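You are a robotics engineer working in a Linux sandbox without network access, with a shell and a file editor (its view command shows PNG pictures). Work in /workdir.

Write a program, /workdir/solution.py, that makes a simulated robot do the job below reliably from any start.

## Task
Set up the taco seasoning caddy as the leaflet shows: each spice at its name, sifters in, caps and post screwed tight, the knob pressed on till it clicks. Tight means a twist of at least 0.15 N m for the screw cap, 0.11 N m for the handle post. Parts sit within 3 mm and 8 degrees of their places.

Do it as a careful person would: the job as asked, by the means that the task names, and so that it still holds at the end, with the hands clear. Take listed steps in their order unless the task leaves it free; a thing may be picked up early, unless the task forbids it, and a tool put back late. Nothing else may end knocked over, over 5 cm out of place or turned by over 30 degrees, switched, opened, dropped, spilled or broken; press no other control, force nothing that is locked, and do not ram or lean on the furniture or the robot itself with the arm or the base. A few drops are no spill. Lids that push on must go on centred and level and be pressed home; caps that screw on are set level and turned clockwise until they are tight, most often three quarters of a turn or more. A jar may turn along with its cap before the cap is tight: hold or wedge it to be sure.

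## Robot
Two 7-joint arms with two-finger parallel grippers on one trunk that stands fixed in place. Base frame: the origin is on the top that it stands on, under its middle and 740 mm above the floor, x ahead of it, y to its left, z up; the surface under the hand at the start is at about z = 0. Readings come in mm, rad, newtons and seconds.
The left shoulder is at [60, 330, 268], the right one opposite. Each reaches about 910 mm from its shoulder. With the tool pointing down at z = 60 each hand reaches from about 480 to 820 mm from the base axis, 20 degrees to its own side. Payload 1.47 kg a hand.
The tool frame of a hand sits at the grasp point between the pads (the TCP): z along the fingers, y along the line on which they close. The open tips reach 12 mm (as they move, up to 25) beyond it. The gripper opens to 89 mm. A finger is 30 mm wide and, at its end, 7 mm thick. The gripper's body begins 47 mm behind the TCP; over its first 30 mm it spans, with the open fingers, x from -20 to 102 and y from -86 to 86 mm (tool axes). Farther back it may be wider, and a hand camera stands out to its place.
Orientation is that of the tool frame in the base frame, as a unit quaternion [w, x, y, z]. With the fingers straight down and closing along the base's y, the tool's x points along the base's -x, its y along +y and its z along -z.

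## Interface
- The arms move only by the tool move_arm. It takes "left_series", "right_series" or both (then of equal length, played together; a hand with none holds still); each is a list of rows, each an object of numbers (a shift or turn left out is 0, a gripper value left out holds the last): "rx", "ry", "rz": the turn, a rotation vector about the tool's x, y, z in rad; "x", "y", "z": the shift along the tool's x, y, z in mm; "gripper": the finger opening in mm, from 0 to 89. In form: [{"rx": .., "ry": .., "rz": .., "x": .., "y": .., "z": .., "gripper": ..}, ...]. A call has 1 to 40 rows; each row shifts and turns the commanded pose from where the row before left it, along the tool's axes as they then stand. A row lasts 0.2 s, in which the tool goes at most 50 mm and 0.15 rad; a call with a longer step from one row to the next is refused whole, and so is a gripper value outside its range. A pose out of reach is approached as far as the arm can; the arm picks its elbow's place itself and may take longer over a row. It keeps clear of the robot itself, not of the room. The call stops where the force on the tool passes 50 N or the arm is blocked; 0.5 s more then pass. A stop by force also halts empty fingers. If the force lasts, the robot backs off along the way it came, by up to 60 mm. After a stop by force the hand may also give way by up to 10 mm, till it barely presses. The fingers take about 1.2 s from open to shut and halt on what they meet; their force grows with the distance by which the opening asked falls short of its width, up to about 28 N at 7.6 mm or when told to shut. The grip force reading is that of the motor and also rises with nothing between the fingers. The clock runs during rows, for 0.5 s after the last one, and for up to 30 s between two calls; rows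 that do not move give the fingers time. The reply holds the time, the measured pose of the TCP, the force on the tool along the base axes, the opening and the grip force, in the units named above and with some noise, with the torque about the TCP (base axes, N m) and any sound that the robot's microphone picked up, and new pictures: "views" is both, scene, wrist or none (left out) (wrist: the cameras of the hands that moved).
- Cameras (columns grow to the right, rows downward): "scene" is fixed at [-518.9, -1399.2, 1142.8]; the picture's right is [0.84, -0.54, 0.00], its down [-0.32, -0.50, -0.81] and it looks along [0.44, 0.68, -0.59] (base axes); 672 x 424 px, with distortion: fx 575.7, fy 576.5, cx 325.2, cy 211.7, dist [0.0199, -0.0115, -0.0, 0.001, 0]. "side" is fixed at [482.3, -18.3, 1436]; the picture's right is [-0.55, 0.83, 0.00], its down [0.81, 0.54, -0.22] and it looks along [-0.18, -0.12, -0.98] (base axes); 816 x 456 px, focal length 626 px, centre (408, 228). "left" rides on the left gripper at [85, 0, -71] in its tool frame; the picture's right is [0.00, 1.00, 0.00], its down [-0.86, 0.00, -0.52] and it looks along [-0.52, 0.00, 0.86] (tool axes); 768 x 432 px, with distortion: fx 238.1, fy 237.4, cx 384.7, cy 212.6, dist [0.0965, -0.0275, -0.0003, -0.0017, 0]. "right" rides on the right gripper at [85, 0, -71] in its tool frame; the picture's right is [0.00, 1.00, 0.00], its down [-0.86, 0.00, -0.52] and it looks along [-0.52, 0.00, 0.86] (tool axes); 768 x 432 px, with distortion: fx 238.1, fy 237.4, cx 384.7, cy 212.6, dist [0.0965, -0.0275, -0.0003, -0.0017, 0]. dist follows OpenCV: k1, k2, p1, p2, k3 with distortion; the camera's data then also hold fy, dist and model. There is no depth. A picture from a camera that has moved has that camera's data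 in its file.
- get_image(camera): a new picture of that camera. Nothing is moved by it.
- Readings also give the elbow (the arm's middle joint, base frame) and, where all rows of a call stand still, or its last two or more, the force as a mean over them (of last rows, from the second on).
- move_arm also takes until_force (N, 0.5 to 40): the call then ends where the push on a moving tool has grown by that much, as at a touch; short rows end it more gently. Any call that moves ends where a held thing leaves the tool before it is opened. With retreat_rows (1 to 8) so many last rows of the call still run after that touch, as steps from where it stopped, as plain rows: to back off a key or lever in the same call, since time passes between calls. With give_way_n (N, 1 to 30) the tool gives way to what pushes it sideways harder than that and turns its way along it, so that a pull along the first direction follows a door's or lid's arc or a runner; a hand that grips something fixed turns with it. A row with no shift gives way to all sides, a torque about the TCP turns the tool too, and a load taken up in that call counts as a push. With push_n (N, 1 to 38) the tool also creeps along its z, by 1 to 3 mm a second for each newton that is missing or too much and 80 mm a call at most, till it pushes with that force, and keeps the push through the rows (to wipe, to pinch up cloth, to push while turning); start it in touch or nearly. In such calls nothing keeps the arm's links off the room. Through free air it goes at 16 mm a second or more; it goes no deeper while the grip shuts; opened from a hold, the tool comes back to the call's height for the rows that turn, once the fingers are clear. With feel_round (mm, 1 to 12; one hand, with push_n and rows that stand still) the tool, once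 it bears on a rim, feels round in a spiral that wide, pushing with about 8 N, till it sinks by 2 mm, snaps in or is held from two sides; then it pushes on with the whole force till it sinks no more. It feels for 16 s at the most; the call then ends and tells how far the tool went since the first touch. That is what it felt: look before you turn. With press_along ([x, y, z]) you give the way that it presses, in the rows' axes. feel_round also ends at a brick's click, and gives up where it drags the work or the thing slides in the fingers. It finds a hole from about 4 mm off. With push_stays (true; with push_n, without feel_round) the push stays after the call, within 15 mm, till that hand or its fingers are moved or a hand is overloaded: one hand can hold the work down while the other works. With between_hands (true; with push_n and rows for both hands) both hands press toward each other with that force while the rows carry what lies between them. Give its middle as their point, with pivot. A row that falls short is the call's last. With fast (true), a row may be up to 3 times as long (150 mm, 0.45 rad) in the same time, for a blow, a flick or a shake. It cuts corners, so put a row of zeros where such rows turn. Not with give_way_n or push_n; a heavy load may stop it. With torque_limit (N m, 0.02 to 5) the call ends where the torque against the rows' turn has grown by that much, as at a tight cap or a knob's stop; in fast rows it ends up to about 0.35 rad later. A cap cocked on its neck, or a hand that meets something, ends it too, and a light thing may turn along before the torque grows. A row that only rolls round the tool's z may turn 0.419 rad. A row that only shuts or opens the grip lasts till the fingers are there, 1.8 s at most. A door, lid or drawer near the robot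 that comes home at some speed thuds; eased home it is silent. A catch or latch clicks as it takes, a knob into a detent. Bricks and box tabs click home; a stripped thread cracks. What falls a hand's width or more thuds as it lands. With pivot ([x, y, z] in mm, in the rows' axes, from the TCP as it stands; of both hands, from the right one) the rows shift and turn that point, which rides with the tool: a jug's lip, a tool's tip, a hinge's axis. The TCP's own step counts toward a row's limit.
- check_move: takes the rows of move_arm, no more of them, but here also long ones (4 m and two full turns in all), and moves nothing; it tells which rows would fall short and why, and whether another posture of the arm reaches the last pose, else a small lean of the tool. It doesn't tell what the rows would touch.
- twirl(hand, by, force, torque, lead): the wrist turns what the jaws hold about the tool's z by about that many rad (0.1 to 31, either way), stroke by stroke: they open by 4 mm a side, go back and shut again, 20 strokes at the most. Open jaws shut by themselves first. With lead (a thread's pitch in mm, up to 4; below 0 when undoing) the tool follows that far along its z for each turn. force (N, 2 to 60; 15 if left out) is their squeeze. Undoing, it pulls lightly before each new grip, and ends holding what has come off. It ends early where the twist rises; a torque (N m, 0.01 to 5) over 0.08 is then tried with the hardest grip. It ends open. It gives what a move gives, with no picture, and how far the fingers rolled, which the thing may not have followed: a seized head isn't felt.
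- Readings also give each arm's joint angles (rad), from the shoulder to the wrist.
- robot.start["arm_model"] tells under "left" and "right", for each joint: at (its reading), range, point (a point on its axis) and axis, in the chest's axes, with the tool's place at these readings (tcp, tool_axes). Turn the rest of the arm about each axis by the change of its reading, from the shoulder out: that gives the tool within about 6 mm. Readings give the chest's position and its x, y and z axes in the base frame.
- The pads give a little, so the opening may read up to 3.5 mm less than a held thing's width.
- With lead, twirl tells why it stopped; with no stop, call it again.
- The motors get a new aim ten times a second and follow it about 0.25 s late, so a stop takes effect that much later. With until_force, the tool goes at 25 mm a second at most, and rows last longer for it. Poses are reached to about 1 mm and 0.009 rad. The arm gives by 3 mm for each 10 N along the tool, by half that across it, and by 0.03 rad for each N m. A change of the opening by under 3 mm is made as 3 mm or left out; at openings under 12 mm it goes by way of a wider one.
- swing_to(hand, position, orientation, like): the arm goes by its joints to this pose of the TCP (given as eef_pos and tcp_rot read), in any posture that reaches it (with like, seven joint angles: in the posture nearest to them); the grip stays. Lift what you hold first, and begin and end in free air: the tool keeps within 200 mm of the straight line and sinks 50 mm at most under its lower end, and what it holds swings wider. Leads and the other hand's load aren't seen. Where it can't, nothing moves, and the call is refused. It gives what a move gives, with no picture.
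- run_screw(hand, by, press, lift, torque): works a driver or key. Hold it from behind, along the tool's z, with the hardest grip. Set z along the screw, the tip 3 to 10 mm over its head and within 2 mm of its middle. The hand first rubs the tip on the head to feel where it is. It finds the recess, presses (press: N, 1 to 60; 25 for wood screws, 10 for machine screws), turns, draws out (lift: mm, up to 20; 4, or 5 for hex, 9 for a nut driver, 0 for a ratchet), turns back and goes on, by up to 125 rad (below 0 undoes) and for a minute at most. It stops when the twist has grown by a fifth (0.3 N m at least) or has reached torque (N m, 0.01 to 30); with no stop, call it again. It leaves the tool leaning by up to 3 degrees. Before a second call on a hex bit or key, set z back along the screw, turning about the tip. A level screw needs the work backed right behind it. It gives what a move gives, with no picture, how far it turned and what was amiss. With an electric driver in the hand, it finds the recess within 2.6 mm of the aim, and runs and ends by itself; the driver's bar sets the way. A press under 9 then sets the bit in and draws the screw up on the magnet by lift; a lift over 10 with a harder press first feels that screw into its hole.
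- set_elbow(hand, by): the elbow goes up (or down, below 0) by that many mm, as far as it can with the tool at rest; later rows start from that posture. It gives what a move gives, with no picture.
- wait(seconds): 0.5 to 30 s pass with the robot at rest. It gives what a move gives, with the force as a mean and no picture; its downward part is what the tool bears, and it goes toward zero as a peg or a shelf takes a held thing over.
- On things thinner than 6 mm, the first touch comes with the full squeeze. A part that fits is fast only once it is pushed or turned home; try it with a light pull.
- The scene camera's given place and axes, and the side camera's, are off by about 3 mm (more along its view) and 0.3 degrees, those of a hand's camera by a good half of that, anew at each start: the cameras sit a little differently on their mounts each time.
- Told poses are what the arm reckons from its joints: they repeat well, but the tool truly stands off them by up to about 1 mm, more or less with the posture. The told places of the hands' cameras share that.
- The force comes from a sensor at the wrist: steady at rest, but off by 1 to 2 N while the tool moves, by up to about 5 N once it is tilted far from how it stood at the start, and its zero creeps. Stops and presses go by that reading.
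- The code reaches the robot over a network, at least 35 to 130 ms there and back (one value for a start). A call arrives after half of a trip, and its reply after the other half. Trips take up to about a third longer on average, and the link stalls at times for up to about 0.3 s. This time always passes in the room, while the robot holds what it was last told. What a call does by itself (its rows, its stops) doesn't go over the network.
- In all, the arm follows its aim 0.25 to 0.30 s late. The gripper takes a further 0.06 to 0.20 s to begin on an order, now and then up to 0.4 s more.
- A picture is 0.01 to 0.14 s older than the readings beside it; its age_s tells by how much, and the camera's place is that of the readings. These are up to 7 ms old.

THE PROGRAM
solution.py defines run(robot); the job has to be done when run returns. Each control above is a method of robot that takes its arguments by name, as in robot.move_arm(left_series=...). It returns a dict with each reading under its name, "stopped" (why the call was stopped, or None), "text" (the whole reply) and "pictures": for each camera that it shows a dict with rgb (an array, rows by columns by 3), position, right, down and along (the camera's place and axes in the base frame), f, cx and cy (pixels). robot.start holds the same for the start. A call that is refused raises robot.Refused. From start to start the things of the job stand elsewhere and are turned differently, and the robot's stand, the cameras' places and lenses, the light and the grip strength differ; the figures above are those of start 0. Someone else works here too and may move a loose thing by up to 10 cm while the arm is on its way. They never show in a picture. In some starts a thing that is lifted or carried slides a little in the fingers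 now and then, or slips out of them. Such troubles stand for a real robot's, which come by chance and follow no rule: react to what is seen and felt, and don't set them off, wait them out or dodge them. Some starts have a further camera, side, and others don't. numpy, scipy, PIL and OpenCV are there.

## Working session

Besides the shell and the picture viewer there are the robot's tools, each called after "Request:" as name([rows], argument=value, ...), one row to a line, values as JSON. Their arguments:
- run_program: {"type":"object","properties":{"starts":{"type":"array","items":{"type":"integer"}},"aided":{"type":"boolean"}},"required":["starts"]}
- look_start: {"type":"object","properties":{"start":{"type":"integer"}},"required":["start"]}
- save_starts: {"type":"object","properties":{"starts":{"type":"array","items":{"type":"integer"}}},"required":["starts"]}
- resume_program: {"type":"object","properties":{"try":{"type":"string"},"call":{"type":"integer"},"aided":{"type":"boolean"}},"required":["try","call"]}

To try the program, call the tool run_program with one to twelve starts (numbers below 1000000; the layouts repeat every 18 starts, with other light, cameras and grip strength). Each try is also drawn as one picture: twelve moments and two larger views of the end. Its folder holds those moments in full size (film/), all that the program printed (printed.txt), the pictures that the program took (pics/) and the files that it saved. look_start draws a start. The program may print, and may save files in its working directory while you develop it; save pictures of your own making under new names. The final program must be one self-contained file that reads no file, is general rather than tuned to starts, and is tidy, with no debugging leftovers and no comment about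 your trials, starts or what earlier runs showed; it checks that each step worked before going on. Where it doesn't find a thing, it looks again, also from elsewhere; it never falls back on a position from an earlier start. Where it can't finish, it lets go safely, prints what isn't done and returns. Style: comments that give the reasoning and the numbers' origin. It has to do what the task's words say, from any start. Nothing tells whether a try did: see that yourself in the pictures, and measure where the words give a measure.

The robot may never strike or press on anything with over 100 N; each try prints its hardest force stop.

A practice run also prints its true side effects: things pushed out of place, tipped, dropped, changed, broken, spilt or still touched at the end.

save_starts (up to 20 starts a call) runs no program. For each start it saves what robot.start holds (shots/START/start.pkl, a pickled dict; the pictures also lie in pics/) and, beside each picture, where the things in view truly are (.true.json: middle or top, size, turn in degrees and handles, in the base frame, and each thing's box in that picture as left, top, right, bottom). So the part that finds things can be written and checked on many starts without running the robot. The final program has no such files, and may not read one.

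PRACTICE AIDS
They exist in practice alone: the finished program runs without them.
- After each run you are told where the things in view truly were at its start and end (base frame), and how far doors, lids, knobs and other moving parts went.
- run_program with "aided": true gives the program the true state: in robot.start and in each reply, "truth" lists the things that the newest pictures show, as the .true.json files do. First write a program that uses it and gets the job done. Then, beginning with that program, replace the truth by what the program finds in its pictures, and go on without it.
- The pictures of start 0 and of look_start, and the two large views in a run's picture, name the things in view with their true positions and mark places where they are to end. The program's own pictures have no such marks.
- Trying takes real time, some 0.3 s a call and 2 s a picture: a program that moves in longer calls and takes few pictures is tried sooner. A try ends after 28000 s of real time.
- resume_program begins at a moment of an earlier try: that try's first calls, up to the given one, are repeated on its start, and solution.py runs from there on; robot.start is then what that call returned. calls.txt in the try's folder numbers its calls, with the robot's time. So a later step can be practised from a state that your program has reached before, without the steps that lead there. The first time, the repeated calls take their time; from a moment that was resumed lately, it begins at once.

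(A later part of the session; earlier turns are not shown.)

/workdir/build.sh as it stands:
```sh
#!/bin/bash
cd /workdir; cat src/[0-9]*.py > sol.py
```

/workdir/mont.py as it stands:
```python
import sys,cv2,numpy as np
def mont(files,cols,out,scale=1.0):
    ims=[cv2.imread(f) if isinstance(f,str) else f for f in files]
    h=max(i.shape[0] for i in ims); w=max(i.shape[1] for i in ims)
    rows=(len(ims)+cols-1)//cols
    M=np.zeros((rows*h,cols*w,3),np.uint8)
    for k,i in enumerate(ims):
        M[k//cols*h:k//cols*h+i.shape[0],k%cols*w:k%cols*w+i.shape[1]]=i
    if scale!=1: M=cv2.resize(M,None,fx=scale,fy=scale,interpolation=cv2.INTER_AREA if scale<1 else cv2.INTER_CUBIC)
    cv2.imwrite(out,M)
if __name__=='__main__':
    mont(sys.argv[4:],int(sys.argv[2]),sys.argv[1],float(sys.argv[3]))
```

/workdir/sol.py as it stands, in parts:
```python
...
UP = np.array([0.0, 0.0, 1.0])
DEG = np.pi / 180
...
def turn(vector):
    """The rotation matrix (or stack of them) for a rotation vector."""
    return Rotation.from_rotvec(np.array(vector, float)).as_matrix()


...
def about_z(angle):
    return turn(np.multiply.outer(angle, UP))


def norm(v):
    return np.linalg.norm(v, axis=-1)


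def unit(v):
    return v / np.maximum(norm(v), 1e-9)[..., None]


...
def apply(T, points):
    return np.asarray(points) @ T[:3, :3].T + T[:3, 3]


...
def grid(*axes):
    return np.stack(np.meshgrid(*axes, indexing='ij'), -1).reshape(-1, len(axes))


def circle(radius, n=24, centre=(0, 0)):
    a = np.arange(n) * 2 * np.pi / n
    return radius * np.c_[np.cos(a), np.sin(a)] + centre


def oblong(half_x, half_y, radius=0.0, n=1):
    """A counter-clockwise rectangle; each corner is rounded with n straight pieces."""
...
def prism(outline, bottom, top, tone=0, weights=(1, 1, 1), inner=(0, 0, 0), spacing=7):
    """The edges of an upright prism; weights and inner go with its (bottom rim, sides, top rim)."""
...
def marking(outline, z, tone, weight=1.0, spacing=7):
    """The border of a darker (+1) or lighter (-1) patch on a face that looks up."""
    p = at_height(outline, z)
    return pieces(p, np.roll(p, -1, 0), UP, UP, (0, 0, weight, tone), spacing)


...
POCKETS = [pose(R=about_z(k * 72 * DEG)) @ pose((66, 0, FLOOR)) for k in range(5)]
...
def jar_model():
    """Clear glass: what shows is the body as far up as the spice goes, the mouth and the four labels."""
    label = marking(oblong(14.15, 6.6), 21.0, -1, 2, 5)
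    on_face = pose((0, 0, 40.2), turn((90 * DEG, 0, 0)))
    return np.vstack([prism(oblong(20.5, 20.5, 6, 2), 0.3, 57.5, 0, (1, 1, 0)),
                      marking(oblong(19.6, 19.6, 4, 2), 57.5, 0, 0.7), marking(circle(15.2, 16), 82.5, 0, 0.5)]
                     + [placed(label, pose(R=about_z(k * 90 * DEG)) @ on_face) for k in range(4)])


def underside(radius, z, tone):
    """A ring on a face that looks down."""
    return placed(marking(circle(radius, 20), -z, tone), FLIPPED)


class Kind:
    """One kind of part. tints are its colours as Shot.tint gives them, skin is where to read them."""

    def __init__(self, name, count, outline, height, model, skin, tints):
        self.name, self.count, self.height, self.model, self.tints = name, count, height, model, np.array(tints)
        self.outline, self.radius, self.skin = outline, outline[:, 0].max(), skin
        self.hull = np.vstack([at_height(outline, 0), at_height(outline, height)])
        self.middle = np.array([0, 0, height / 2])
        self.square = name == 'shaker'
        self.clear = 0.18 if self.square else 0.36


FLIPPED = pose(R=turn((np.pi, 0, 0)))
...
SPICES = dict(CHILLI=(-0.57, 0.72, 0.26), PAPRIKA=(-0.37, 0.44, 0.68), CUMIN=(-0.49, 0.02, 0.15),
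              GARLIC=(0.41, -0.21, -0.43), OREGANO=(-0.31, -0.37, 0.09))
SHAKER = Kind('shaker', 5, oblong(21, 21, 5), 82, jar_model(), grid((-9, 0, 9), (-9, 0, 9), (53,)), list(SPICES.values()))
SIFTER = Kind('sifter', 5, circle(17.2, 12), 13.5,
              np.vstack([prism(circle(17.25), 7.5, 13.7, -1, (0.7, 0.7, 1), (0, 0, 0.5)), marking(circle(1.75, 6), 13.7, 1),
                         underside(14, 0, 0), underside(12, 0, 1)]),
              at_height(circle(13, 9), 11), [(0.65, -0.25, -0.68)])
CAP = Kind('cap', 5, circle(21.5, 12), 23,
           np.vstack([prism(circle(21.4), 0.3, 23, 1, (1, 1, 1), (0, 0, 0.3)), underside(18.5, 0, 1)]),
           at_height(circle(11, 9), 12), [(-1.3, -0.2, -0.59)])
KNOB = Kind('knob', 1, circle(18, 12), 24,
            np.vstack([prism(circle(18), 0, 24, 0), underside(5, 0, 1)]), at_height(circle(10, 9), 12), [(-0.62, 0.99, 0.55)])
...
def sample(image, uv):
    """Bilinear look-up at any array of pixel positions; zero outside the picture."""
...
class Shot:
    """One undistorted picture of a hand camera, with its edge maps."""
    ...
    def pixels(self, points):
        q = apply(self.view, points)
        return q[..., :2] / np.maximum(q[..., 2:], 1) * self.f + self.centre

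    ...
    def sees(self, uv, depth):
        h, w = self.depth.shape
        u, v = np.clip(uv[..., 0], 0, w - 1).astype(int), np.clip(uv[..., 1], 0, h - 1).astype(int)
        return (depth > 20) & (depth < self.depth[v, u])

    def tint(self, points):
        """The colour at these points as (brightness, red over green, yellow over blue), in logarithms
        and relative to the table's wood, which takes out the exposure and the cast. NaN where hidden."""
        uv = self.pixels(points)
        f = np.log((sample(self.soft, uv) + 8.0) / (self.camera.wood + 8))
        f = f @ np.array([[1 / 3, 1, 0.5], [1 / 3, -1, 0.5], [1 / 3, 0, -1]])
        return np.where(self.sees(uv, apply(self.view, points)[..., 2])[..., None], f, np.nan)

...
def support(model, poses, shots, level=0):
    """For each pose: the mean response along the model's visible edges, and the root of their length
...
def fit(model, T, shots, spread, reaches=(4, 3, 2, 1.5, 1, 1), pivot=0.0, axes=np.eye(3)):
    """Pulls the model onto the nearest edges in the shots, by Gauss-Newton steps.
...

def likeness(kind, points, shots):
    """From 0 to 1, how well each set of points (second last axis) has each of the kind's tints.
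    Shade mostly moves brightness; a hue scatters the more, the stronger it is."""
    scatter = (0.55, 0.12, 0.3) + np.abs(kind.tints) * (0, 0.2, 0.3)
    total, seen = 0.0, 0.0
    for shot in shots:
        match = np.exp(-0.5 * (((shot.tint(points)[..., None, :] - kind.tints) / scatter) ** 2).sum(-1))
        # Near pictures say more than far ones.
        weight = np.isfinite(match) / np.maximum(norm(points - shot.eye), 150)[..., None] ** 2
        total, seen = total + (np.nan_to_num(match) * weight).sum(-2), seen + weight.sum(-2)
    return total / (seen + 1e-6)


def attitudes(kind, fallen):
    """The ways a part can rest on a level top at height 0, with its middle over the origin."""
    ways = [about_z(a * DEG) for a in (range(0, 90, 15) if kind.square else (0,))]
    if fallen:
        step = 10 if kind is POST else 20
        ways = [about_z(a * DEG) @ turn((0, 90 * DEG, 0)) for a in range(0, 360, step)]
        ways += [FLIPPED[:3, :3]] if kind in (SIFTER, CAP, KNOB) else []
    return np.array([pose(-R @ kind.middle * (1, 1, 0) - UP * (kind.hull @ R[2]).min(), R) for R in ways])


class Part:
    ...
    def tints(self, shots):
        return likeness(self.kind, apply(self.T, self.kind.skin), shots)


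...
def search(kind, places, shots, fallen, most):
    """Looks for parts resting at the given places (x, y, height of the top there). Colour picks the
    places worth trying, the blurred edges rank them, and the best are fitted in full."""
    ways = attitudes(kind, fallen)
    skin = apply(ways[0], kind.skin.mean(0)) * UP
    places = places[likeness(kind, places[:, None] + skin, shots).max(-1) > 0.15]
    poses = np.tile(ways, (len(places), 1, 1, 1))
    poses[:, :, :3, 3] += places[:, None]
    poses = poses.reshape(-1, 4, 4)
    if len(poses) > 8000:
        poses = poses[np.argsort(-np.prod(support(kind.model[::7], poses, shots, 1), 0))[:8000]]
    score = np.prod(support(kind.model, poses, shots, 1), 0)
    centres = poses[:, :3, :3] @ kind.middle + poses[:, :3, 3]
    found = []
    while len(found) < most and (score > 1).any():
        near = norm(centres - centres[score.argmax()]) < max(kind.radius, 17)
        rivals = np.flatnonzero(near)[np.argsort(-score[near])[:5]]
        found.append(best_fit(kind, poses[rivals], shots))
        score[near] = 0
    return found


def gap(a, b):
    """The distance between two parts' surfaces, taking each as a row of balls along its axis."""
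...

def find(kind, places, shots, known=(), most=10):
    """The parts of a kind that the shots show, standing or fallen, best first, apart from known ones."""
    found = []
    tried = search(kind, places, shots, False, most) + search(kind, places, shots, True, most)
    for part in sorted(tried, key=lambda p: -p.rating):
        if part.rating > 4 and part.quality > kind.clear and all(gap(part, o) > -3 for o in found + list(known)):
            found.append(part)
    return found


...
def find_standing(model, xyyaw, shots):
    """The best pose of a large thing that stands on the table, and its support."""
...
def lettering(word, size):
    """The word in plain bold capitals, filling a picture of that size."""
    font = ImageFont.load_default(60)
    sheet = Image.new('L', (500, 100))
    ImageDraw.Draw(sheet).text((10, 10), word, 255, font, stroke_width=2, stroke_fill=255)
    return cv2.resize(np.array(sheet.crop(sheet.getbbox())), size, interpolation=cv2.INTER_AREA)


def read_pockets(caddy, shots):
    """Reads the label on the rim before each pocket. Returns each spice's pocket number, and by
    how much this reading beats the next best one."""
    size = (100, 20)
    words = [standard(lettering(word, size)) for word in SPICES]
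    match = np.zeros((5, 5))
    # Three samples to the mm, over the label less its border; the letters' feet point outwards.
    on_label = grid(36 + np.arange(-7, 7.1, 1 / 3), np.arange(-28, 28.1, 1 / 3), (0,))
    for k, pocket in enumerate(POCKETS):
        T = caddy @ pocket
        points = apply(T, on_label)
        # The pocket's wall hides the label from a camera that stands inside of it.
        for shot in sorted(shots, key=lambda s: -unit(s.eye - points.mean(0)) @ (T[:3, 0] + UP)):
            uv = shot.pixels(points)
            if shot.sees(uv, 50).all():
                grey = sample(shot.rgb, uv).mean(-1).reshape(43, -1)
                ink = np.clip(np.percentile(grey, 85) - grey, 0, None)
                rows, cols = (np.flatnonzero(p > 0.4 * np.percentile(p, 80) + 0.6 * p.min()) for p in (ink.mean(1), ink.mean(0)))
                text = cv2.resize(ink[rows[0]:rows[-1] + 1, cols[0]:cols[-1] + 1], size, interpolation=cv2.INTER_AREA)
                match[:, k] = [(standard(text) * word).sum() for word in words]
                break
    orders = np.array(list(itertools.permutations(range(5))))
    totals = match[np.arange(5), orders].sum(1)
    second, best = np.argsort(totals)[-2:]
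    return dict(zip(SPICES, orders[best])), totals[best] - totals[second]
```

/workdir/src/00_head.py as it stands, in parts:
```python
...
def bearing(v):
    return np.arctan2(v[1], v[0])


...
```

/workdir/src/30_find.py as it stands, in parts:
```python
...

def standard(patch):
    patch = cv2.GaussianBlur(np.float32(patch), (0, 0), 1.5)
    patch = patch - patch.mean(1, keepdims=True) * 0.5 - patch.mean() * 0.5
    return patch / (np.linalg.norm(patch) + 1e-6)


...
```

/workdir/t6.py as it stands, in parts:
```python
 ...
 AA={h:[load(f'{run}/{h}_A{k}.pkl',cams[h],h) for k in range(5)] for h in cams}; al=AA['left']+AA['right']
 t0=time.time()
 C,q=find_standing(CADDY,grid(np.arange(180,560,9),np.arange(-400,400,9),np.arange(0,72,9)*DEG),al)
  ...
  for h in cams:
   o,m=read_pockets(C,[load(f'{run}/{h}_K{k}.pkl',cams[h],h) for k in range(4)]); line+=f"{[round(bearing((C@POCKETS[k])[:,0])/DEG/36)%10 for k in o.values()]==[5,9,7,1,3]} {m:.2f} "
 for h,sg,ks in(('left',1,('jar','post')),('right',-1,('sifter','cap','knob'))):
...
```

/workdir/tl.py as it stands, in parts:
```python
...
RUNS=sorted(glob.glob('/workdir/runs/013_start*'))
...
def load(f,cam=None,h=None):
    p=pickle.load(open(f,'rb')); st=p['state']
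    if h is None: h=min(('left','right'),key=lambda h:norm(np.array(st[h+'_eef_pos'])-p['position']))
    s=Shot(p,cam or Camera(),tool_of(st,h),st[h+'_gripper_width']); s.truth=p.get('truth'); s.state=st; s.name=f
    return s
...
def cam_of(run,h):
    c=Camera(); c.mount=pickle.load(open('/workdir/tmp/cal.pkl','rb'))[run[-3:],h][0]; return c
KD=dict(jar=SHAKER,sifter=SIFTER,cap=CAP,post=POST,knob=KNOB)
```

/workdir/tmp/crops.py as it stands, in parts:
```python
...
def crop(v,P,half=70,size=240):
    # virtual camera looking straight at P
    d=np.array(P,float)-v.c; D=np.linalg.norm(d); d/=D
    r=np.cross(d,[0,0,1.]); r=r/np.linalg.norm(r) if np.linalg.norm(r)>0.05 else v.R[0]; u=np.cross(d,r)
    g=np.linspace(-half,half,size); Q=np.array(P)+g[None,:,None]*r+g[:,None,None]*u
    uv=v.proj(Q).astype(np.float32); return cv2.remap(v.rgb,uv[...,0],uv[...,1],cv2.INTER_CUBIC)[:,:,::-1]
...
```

View /workdir/tmp/m.png

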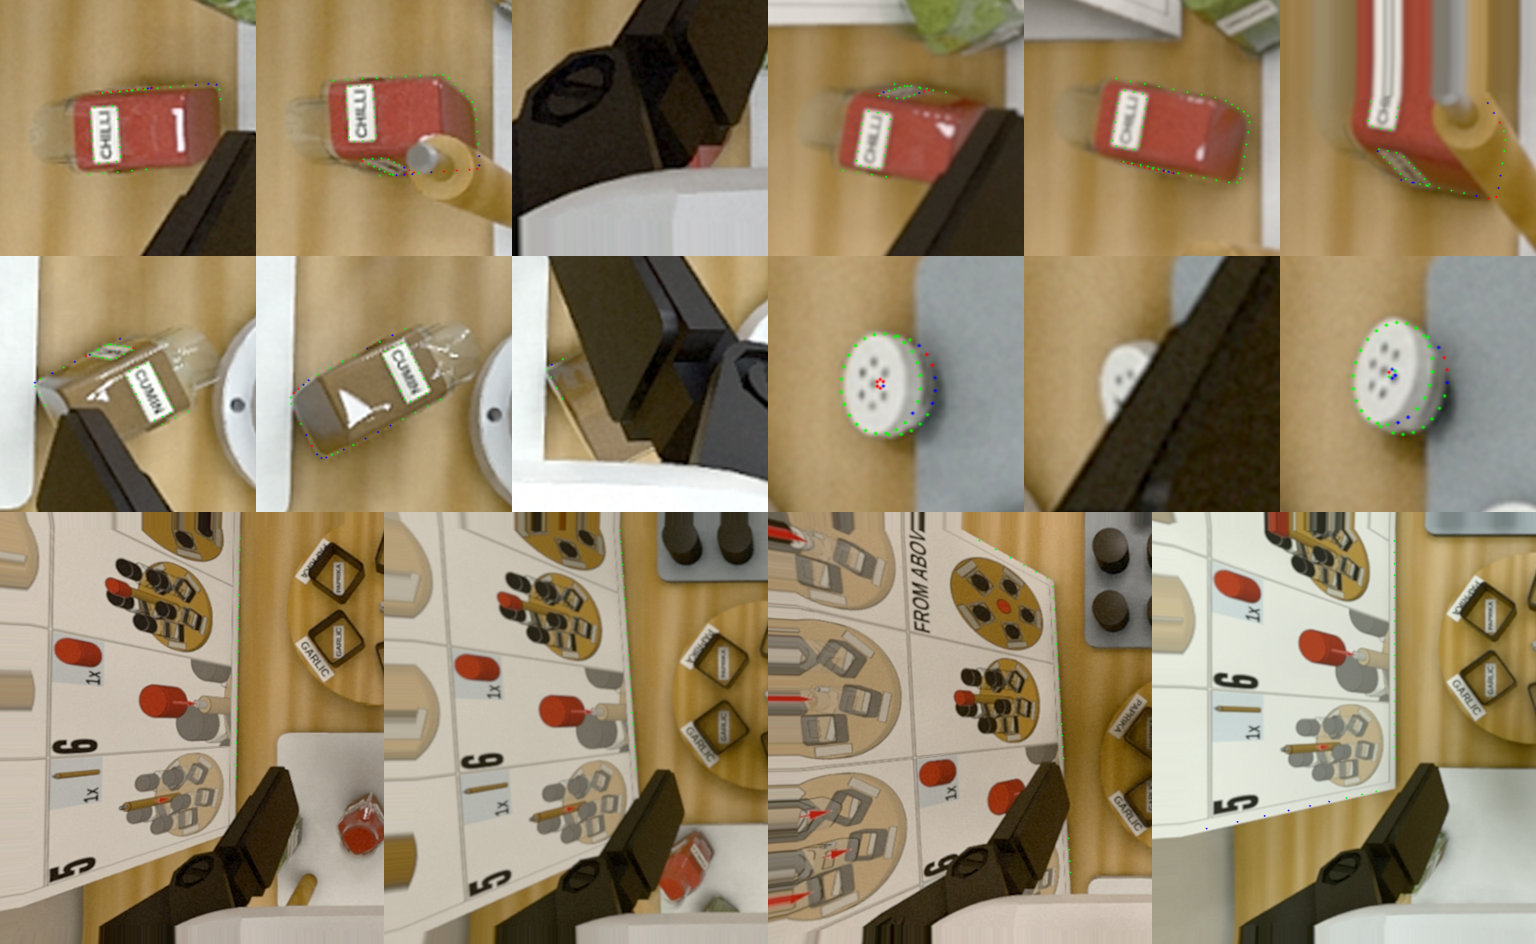

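```bash
cd /workdir && python3 - <<'E'
s=open('/workdir/src/15_models.py').read()
s=s.replace('''np.vstack([prism(oblong(20.5, 20.5, 6, 2), 0.3, 57.5, 0, (1, 1, 0)),
                      marking(oblong(19.6, 19.6, 4, 2), 57.5, 0, 0.7), marking(circle(15.2, 16), 82.5, 0, 0.5)]''','''np.vstack([prism(oblong(20.5, 20.5, 6, 2), 0.3, 57.5, 0, (1, 1, 0), (0.3, 0, 0)), marking(circle(15.2, 16), 82.5, 0, 0.5),
                      prism(oblong(19.6, 19.6, 4, 2), 0, 57.5, 0, (0, 0, 0.7), (0, 0, 0.7))]''')
s=s.replace('''tints are its colours as Shot.tint gives them, skin is where to read them."""''','''tints are its colours as Shot.tint gives them; skin is where to read them,
    as points with the way that each faces (zero: any way)."""''')
s=s.replace("self.outline, self.radius, self.skin = outline, outline[:, 0].max(), skin","self.outline, self.radius = outline, outline[:, 0].max()\n        self.skin = np.pad(skin, ((0, 0), (0, 6 - skin.shape[1])))")
s=s.replace("jar_model(), grid((-9, 0, 9), (-9, 0, 9), (53,)), list(SPICES.values()))","jar_model(), jar_skin(), list(SPICES.values()))")
s=s.replace("def underside(",'''def jar_skin():
    """The spice shows from above, and on each side below the label."""
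    side = grid((19,), (-8, 8), (14, 24), (1,), (0,), (0,)).reshape(-1, 3)
    return np.vstack([grid((-8, 0, 8), (-8, 0, 8), (56,), (0,), (0,), (1,))]
                     + [(side @ about_z(k * 90 * DEG)).reshape(-1, 6) for k in range(4)])


def underside(''')
open('/workdir/src/15_models.py','w').write(s)
s=open('/workdir/src/30_find.py').read()
a=s.index("def likeness"); b=s.index("def attitudes")
s=s[:a]+'''def likeness(kind, points, shots, facing=np.zeros(3)):
    """From 0 to 1, how well each set of points (second last axis) has each of the kind's tints.
    Shade mostly moves brightness; a hue scatters the more, the stronger it is."""
    scatter = (0.55, 0.12, 0.3) + np.abs(kind.tints) * (0, 0.2, 0.3)
    total, seen = 0.0, 0.0
    for shot in shots:
        match = np.exp(-0.5 * (((shot.tint(points)[..., None, :] - kind.tints) / scatter) ** 2).sum(-1))
        # Near pictures say more than far ones, and glass mirrors the room when seen at a slant.
        sight = shot.eye - points
        square = np.where(facing.any(-1), np.maximum((unit(sight) * facing).sum(-1) - 0.3, 0), 1)
        weight = np.isfinite(match) * (square / np.maximum(norm(sight), 150) ** 2)[..., None]
        total, seen = total + (np.nan_to_num(match) * weight).sum(-2), seen + weight.sum(-2)
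    return total / (seen + 1e-6)


'''+s[b:]
s=s.replace("return likeness(self.kind, apply(self.T, self.kind.skin), shots)","skin = self.kind.skin\n        return likeness(self.kind, apply(self.T, skin[:, :3]), shots, skin[:, 3:] @ self.T[:3, :3].T)")
s=s.replace("""    skin = apply(ways[0], kind.skin.mean(0)) * UP
    places = places[likeness(kind, places[:, None] + skin, shots).max(-1) > 0.15]""","""    inside = np.c_[circle(kind.radius / 2, 3), [apply(ways[0], kind.middle)[2]] * 3]
    places = places[likeness(kind, places[:, None] + inside, shots).max(-1) > 0.15]""")
s=s.replace("""        ways += [FLIPPED[:3, :3]] if kind in (SIFTER, CAP, KNOB) else []
""","""        if kind in (SIFTER, CAP, KNOB):
            # Upside down, or with one side up on the edge of a mat.
            ways += [FLIPPED[:3, :3]] + [turn((x, y, 0)) for x, y in circle(24 * DEG, 8)]
""")
a=s.index("def gap"); b=s.index("def find(")
s=s[:a]+'''def overlap(a, b):
    """Whether two finds cannot both be real, because their axes come too near each other."""
    axes = [apply(p.T, p.kind.middle + np.outer(np.linspace(-1, 1, 9), UP) * max(p.kind.height / 2 - p.kind.radius, 0)) for p in (a, b)]
    return norm(axes[0][:, None] - axes[1]).min() < 0.75 * (a.kind.radius + b.kind.radius)


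'''+s[b:]
s=s.replace("all(gap(part, o) > -3 for o in found + list(known))","not any(overlap(part, o) for o in found + list(known))")
s=s.replace("                match[:, k] = [","                DBG.append((grey,text))\n                match[:, k] = [")
open('/workdir/src/30_find.py','w').write(s)
E
./build.sh
cat > t7.py <<'E'
from tl import *
import sol
sol.DBG=[]
for run in [RUNS[i] for i in (0,7,8,9,10,11)]:
 for h in ('left','right')[run==RUNS[11]:][:1]:
  cam=cam_of(run,h); C=pickle.load(open('tmp/cal.pkl','rb'))[run[-3:],h][1]
  read_pockets(C,[load(f'{run}/{h}_K{k}.pkl',cam,h) for k in range(4)])
ims=[np.vstack([np.uint8(g),cv2.resize(np.uint8(np.clip(t*2,0,255)),(g.shape[1],34))])[...,None].repeat(3,2) for g,t in sol.DBG]+[cv2.resize(lettering(w,(100,20)),(169,77))[...,None].repeat(3,2) for w in SPICES]
mont(ims,5,'tmp/m.png',1.2)
E
python3 t7.py
```

```text
(no output)
```

View /workdir/tmp/m.png

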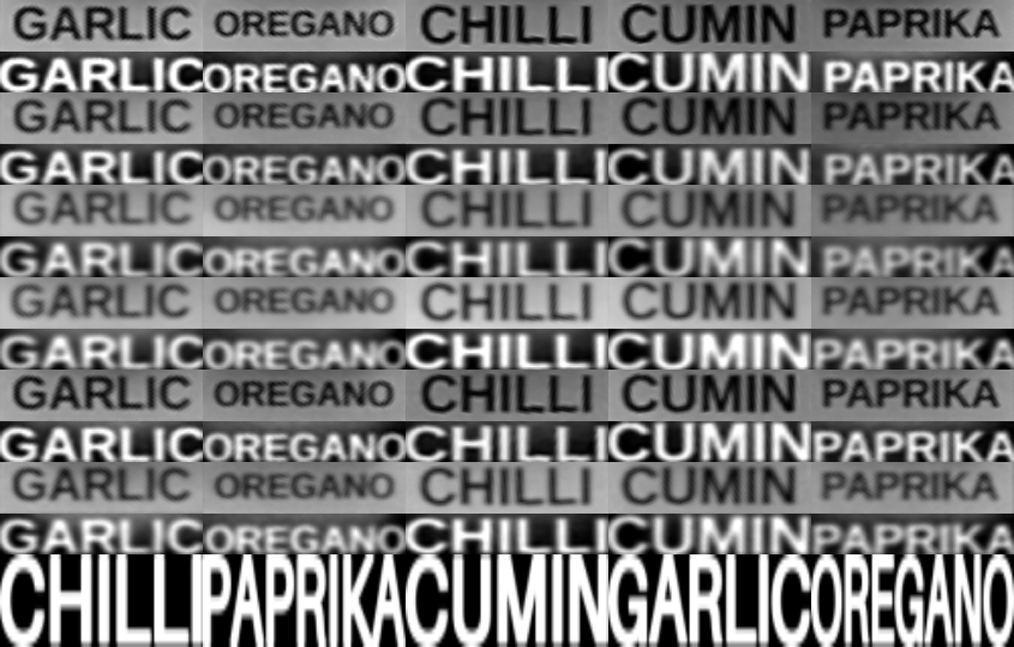

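```bash
cd /workdir && python3 - <<'E'
s=open('/workdir/src/30_find.py').read()
a=s.index("def standard"); 
s=s[:a]+'''def reads_as(grey, word):
    """How well dark lettering, three pixels to the mm, matches the word in plain bold capitals."""
    font = ImageFont.load_default(60)
    sheet = Image.new('L', (500, 100))
    ImageDraw.Draw(sheet).text((10, 10), word, 255, font, stroke_width=2, stroke_fill=255)
    letters = np.float32(sheet.crop(sheet.getbbox()))

    def strokes(image):
        return cv2.GaussianBlur(image, (0, 0), 1.5) - cv2.GaussianBlur(image, (0, 0), 6)

    # The words fill 46 to 54 mm of the label's 58; a capital is about 0.95 as wide as it is high.
    sizes = [(w, round(w / len(word) / aspect)) for w in range(138, 163, 3) for aspect in (0.8, 0.95)]
    patterns = (np.pad(cv2.resize(letters, size, interpolation=cv2.INTER_AREA), 3) for size in sizes)
    return max(cv2.matchTemplate(-strokes(grey), strokes(p), cv2.TM_CCOEFF_NORMED).max() for p in patterns)


def read_pockets(caddy, shots):
    """Reads the label on the rim before each pocket. Returns each spice's pocket number, and by
    how much this reading beats the next best one."""
    match = np.zeros((5, 5))
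    # The label's middle lies 36 mm out from the pocket's, and the letters' feet point outwards.
    on_label = grid(36 + np.arange(-24, 25) / 3, np.arange(-87, 88) / 3, (0,))
    for k, pocket in enumerate(POCKETS):
        T = caddy @ pocket
        points = apply(T, on_label)
        # The pocket's wall hides the label from a camera on its inner side.
        usable = [s for s in shots if s.sees(s.pixels(points), 50).all()]
        if usable:
            shot = max(usable, key=lambda s: unit(s.eye - points.mean(0)) @ (T[:3, 0] + UP))
            grey = np.float32(sample(shot.rgb, shot.pixels(points)).mean(-1).reshape(49, -1))
            match[:, k] = [reads_as(grey, word) for word in SPICES]
    orders = np.array(list(itertools.permutations(range(5))))
    totals = match[np.arange(5), orders].sum(1)
    second, best = np.argsort(totals)[-2:]
    return dict(zip(SPICES, orders[best])), totals[best] - totals[second]

'''
open('/workdir/src/30_find.py','w').write(s)
E
./build.sh; sed -i 's/^ t0=time.time()$/ t0=time.time()/' t6.py; python3 t6.py | cut -d' ' -f1,8-
```

```text
102 True 0.69 True 0.70 |jar 5 8.6>5.2 7s|pos 1 13.9>0.0 6s|sif 5 8.7>0.0 2s|cap 5 9.9>0.0 1s|kno 1 10.0>0.0 0s
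103 -0 q0.64 True 0.72 True 0.71 |jar 5 8.3>6.7 7s|pos 1 10.8>6.3 6s|sif 5 9.0>0.0 2s|cap 5 7.2>0.0 1s|kno 1 7.0>0.0 1s
104 0 q0.60 True 0.72 True 0.70 |jar 5 7.1>5.0 7s|pos 1 11.7>5.9 7s|sif 5 8.2>0.0 2s|cap 5 9.8>0.0 1s|kno 1 9.2>0.0 1s
105 q0.57 True 0.73 True 0.73 |jar 5 6.5>5.1 6s|pos 1 10.5>7.4 6s|sif 5 9.0>0.0 3s|cap 5 9.3>0.0 1s|kno 1 11.1>0.0 0s
106 0 q0.56 True 0.71 True 0.70 |jar 5 6.4>4.3 7s|pos 1 10.9>7.6 6s|sif 5 9.0>0.0 2s|cap 5 8.3>0.0 1s|kno 1 8.0>0.0 0s
107 q0.63 True 0.68 True 0.73 |jar 5 7.5>4.2 6s|pos 1 11.5>0.0 6s|sif 5 7.9>0.0 2s|cap 5 8.1>0.0 1s|kno 1 9.0>0.0 0s
116 True 0.69 True 0.72 |jar 5 8.5>5.3 6s|pos 1 13.2>4.5 6s|sif 5 8.9>0.0 2s|cap 5 8.8>0.0 1s|kno 1 9.8>0.0 0s
117 0 q0.46 True 0.71 True 0.71 |jar 5 6.2>4.7 6s|pos 1 12.4>0.0 6s|sif 5 8.9>0.0 2s|cap 5 9.5>0.0 1s|kno 1 9.2>0.0 0s
118 True 0.72 True 0.73 |jar 5 8.8>7.1 6s|pos 1 14.3>0.0 5s|sif 5 10.2>0.0 2s|cap 5 10.4>0.0 1s|kno 1 8.8>0.0 0s
119 True 0.72 True 0.72 |jar 5 8.9>5.3 6s|pos 1 11.3>4.1 5s|sif 5 9.2>0.0 2s|cap 5 8.8>0.0 1s|kno 1 6.6>0.0 0s
120 True 0.71 True 0.70 |jar 5 8.6>5.8 6s|pos 1 13.3>5.6 6s|sif 5 9.3>0.0 2s|cap 5 10.6>0.0 1s|kno 1 9.8>0.0 0s
132 q0.52 True 0.70 True 0.71 |jar 5 8.2>5.0 6s|pos 1 12.4>5.7 6s|sif 5 9.1>0.0 2s|cap 5 9.7>0.0 1s|kno 1 8.7>0.0 0s
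rt0 q0.38 |jar 5 9.6>5.8 7s|pos 1 13.8>0.0 6s|sif 5 9.3>0.0 2s|cap 5 6.1>0.0 1s|kno 1 5.0>0.0 1s
rt1 -0 q0.57 |jar 5 9.4>5.5 6s|pos 1 12.3>4.5 6s|sif 5 9.2>0.0 2s|cap 5 11.7>0.0 1s|kno 1 8.8>0.0 0s
rt3 q0.60 |jar 5 9.4>5.3 6s|pos 1 12.4>4.7 6s|sif 5 8.9>0.0 2s|cap 5 10.1>0.0 1s|kno 1 9.6>0.0 0s
rt7 |jar 5 8.3>5.3 6s|pos 1 13.4>6.4 5s|sif 5 8.9>0.0 2s|cap 5 10.2>0.0 1s|kno 1 10.7>0.0 0s
```

```bash
cd /workdir
grep -h -i -E "twirl|snap|feel_round" runs/0{05,06,07,08,09,11,12}*/printed.txt | cut -c1-620 | sed 's/e=\[[^]]*\] \[[^]]*\]//' | awk 'NR%2==0' | head -12; python3 - <<'E'
import pickle,numpy as np
s=pickle.load(open('shots/0/start.pkl','rb')); print(np.round(s['arm_model']['left']['range'],2).tolist(), list(s.keys()))
E
cat > t7.py <<'E'
from tl import *
ims=[]
for run in (RUNS[1],RUNS[8]):
 for h,sg in(('left',1),('right',-1)):
  cam=cam_of(run,h); C=pickle.load(open('tmp/cal.pkl','rb'))[run[-3:],h][1]; A=[load(f'{run}/{h}_A{k}.pkl',cam,h) for k in range(5)]
  best=[]
  for hx,hy in grid(np.arange(120,160,10),np.arange(105,140,10)):
    m=marking(oblong(hx,hy,15,2),7,0,spacing=15)
    T,q=find_standing(m,grid(np.arange(-40,41,8)+C[0,3],sg*np.arange(200,330,8)+C[1,3],np.arange(-12,13,4)*DEG),A); best.append((q,hx,hy,T))
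  q,hx,hy,T=max(best,key=lambda b:b[0])
  for it in range(3):
    c=[]
    for a,b,r in grid(hx+np.arange(-4,4.1,1),hy+np.arange(-4,4.1,1),[12]):
        m=marking(oblong(a,b,r,2),7,0,spacing=15); F=fit(m,T,A,(4,4,0,0,0,.03),(4,2,1))[0]; c.append((support(m,F[None],A)[0][0],a,b,F))
    q,hx,hy,T=max(c,key=lambda b:b[0])
  print(run[-3:],h,q.round(2),hx,hy,(T[:3,3]-C[:3,3]).round(),round(bearing(T[:,0])/DEG,1))
E
python3 t7.py
```

```text
[3.4s] t=75.9 right twirl {'by': 12, 'force': 20, 'torque': 0.25, 'lead': 3} pos=[397.6, -38.0, 135.6] yaw=160.0  F=[-0.3, 0.0, 0.4] T=[-0.01, -0.02, -0.01] w=0.0 gf=22.5 ['fingers rolled: 0.0', 'strokes: 0', 'stopped: the jaws are shut, and hold nothing']
[28.1s] t=94.9 right twirl {'by': 12, 'force': 20, 'torque': 0.25, 'lead': 3} pos=[393.9, -40.4, 102.3] yaw=59.7  F=[-0.3, 0.4, -0.2] T=[-0.06, -0.05, 0.0] w=0.0 gf=22.8 ['fingers rolled: 4.887', 'strokes: 2', 'stopped: the grip shut on nothing']
[32.6s] t=132.3 left n=3 {'push_n': 8, 'feel_round': 4} pos=[344.4, -1.1, 160.6] yaw=-170.2  F=[-0.5, -1.5, 8.0] T=[-0.08, 0.12, 0.0] w=21.6 gf=28.1 ['the left tool went since the first touch: [-0.2, 0.7, -1.4]']
[2.0s] t=152.3 left twirl {'by': 20, 'force': 20, 'torque': 0.18, 'lead': 1.25} pos=[344.4, -1.0, 157.7] yaw=-20.0  F=[0.0, 0.1, 0.2] T=[0.0, 0.01, 0.0] w=0.0 gf=22.3 ['fingers rolled: 0.0', 'strokes: 0', 'stopped: the jaws are shut, and hold nothing']
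[90.3s] t=243.1 left twirl {'by': 25, 'force': 20, 'torque': 0.18, 'lead': 1.25} pos=[344.1, -0.1, 131.0] yaw=-21.8  F=[-0.3, 0.4, 0.2] T=[-0.04, -0.03, 0.0] w=32.3 gf=0.0 ['fingers rolled: 13.98', 'strokes: 7', 'stopped: the twist at the wrist rose to the torque asked for']
[[-3.05, 3.05], [-2.02, 2.06], [-3.05, 3.05], [-0.05, 3.16], [-3.05, 3.05], [-1.66, 3.11], [-3.05, 3.05]] ['stopped', 'text', 't', 'left_eef_pos', 'left_tcp_rot', 'left_wrist_force', 'left_torque', 'left_gripper_width', 'left_gripper_force', 'left_joint angles', 'left_elbow', 'right_eef_pos', 'right_tcp_rot', 'right_wrist_force', 'right_torque', 'right_gripper_width', 'right_gripper_force', 'right_joint angles', 'right_elbow', 'chest position', 'chest axes', 'pictures', 'arm_model']
103 left 0.71 130.0 115.0 [ 21. 282.   0.] -7.1
103 right 0.69 135.0 115.0 [   5. -265.    0.] 0.1
118 left 0.66 130.0 115.0 [  8. 281.   0.] 0.9
118 right 0.59 136.0 115.0 [   4. -264.    0.] 0.2
```

```bash
cd /workdir && grep -h -E "twirl|torque_limit" runs/00[4-9]*/printed.txt runs/01[12]*/*.txt | grep -v "^[0-9]" | sed 's/e=\[[^]]*\] \[[^]]*\]//; s/^\[[^]]*\] //' | cut -c1-420 | grep -v "hold nothing" | head -14; grep -h -i "snap" -r runs/012*/*.txt | cut -c1-400 | head -3; grep -h "push_n': 3" -r runs/0*/printed.txt | sed 's/e=\[[^]]*\] \[[^]]*\]//; s/^\[[^]]*\] //'| cut -c1-300 | head -6
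```

```text
t=94.9 right twirl {'by': 12, 'force': 20, 'torque': 0.25, 'lead': 3} pos=[393.9, -40.4, 102.3] yaw=59.7  F=[-0.3, 0.4, -0.2] T=[-0.06, -0.05, 0.0] w=0.0 gf=22.8 ['fingers rolled: 4.887', 'strokes: 2', 'stopped: the grip shut on nothing']
t=150.1 left twirl {'by': 20, 'force': 20, 'torque': 0.18, 'lead': 1.25} pos=[344.4, -1.0, 157.7] yaw=-20.0  F=[0.0, 0.0, 0.3] T=[0.01, 0.02, 0.0] w=0.0 gf=22.6 ['fingers rolled: 0.524', 'strokes: 1', 'stopped: the grip shut on nothing']
t=101.5 right n=2 {'push_n': 6, 'torque_limit': 0.25} pos=[396.4, -41.5, 127.7] yaw=-114.9  F=[0.4, 0.7, 7.3] T=[-0.1, -0.03, 0.01] w=42.4 gf=26.6 
t=102.5 right n=2 {'push_n': 6, 'torque_limit': 0.25} pos=[396.7, -40.3, 127.3] yaw=-137.7  F=[-0.3, 1.8, 5.6] T=[0.08, 0.06, 0.02] w=42.4 gf=26.4 
t=103.5 right n=2 {'push_n': 6, 'torque_limit': 0.25} pos=[396.4, -40.2, 127.0] yaw=-160.5  F=[0.4, 4.6, 4.4] T=[0.34, 0.04, 0.03] w=42.4 gf=26.0 
t=104.5 right n=2 {'push_n': 6, 'torque_limit': 0.25} pos=[396.4, -39.8, 126.6] yaw=176.4  F=[2.3, 6.4, 3.9] T=[0.4, -0.09, 0.04] w=42.4 gf=26.4 
t=105.6 right n=2 {'push_n': 6, 'torque_limit': 0.25} pos=[396.8, -39.7, 126.3] yaw=153.7  F=[2.9, 5.1, 5.9] T=[0.36, -0.12, 0.03] w=42.4 gf=25.8 
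t=106.6 right n=2 {'push_n': 6, 'torque_limit': 0.25} pos=[397.1, -39.7, 126.2] yaw=130.6  F=[2.8, 5.6, 5.3] T=[0.31, -0.29, 0.03] w=42.4 gf=26.2 
t=107.7 right n=2 {'push_n': 6, 'torque_limit': 0.25} pos=[397.3, -39.6, 125.9] yaw=107.8  F=[3.1, 4.4, 5.9] T=[0.12, -0.31, 0.03] w=42.4 gf=26.1 
t=108.7 right n=2 {'push_n': 6, 'torque_limit': 0.25} pos=[397.5, -40.0, 125.8] yaw=85.1  F=[1.6, 3.0, 6.2] T=[0.1, -0.12, 0.01] w=42.4 gf=25.8 
t=109.7 right n=2 {'push_n': 6, 'torque_limit': 0.25} pos=[397.2, -40.4, 125.6] yaw=61.8  F=[1.6, 3.3, 4.1] T=[0.15, -0.02, 0.02] w=42.4 gf=25.6 
t=110.8 right n=2 {'push_n': 6, 'torque_limit': 0.25} pos=[397.0, -39.9, 125.4] yaw=39.2  F=[1.8, 4.2, 3.9] T=[0.24, -0.02, 0.02] w=42.4 gf=25.7 
t=111.8 right n=2 {'push_n': 6, 'torque_limit': 0.25} pos=[397.4, -39.6, 124.8] yaw=15.9  F=[1.9, 5.1, 5.8] T=[0.32, 0.01, 0.02] w=42.4 gf=25.7 
t=112.8 right n=2 {'push_n': 6, 'torque_limit': 0.25} pos=[397.5, -39.1, 124.5] yaw=-6.7  F=[2.6, 6.1, 3.0] T=[0.49, -0.1, 0.02] w=42.4 gf=25.8 
[3.1s] t=89.4 left n=5 {'push_n': 30} pos=[462.3, 344.8, 158.6] yaw=-100.2 e=[ 0.3  0.  -6.4] [ 0.1  0.1 -0.2] F=[-2.4, 0.9, 24.8] T=[-0.06, 0.3, -0.04] w=36.0 gf=27.9 ['heard: snap']
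t=51.3 right n=6 {'push_n': 30} pos=[400.7, -36.5, 135.4] yaw=159.8  F=[-6.5, -5.5, 28.2] T=[-0.22, 0.26, 0.02] w=12.0 gf=6.1 
t=53.1 right n=6 {'push_n': 37} pos=[400.8, -36.5, 135.0] yaw=159.8  F=[-8.8, -8.3, 36.4] T=[-0.4, 0.37, 0.02] w=12.5 gf=8.1 
t=77.0 right n=8 {'push_n': 37, 'give_way_n': 2} pos=[398.7, -38.0, 134.0] yaw=159.7  F=[-2.3, -3.9, 33.4] T=[-0.26, 0.16, 0.0] w=14.4 gf=1.8 
t=269.1 right n=5 {'push_n': 30, 'give_way_n': 2} pos=[374.4, -84.2, 96.0] yaw=177.2  F=[-7.3, -4.0, 19.4] T=[0.39, -0.23, 0.22] w=36.4 gf=24.1 
t=270.7 right n=5 {'push_n': 37, 'give_way_n': 2} pos=[373.6, -84.9, 94.8] yaw=177.3  F=[-3.2, -2.9, 33.1] T=[0.69, -0.26, 0.12] w=36.0 gf=23.2 
```

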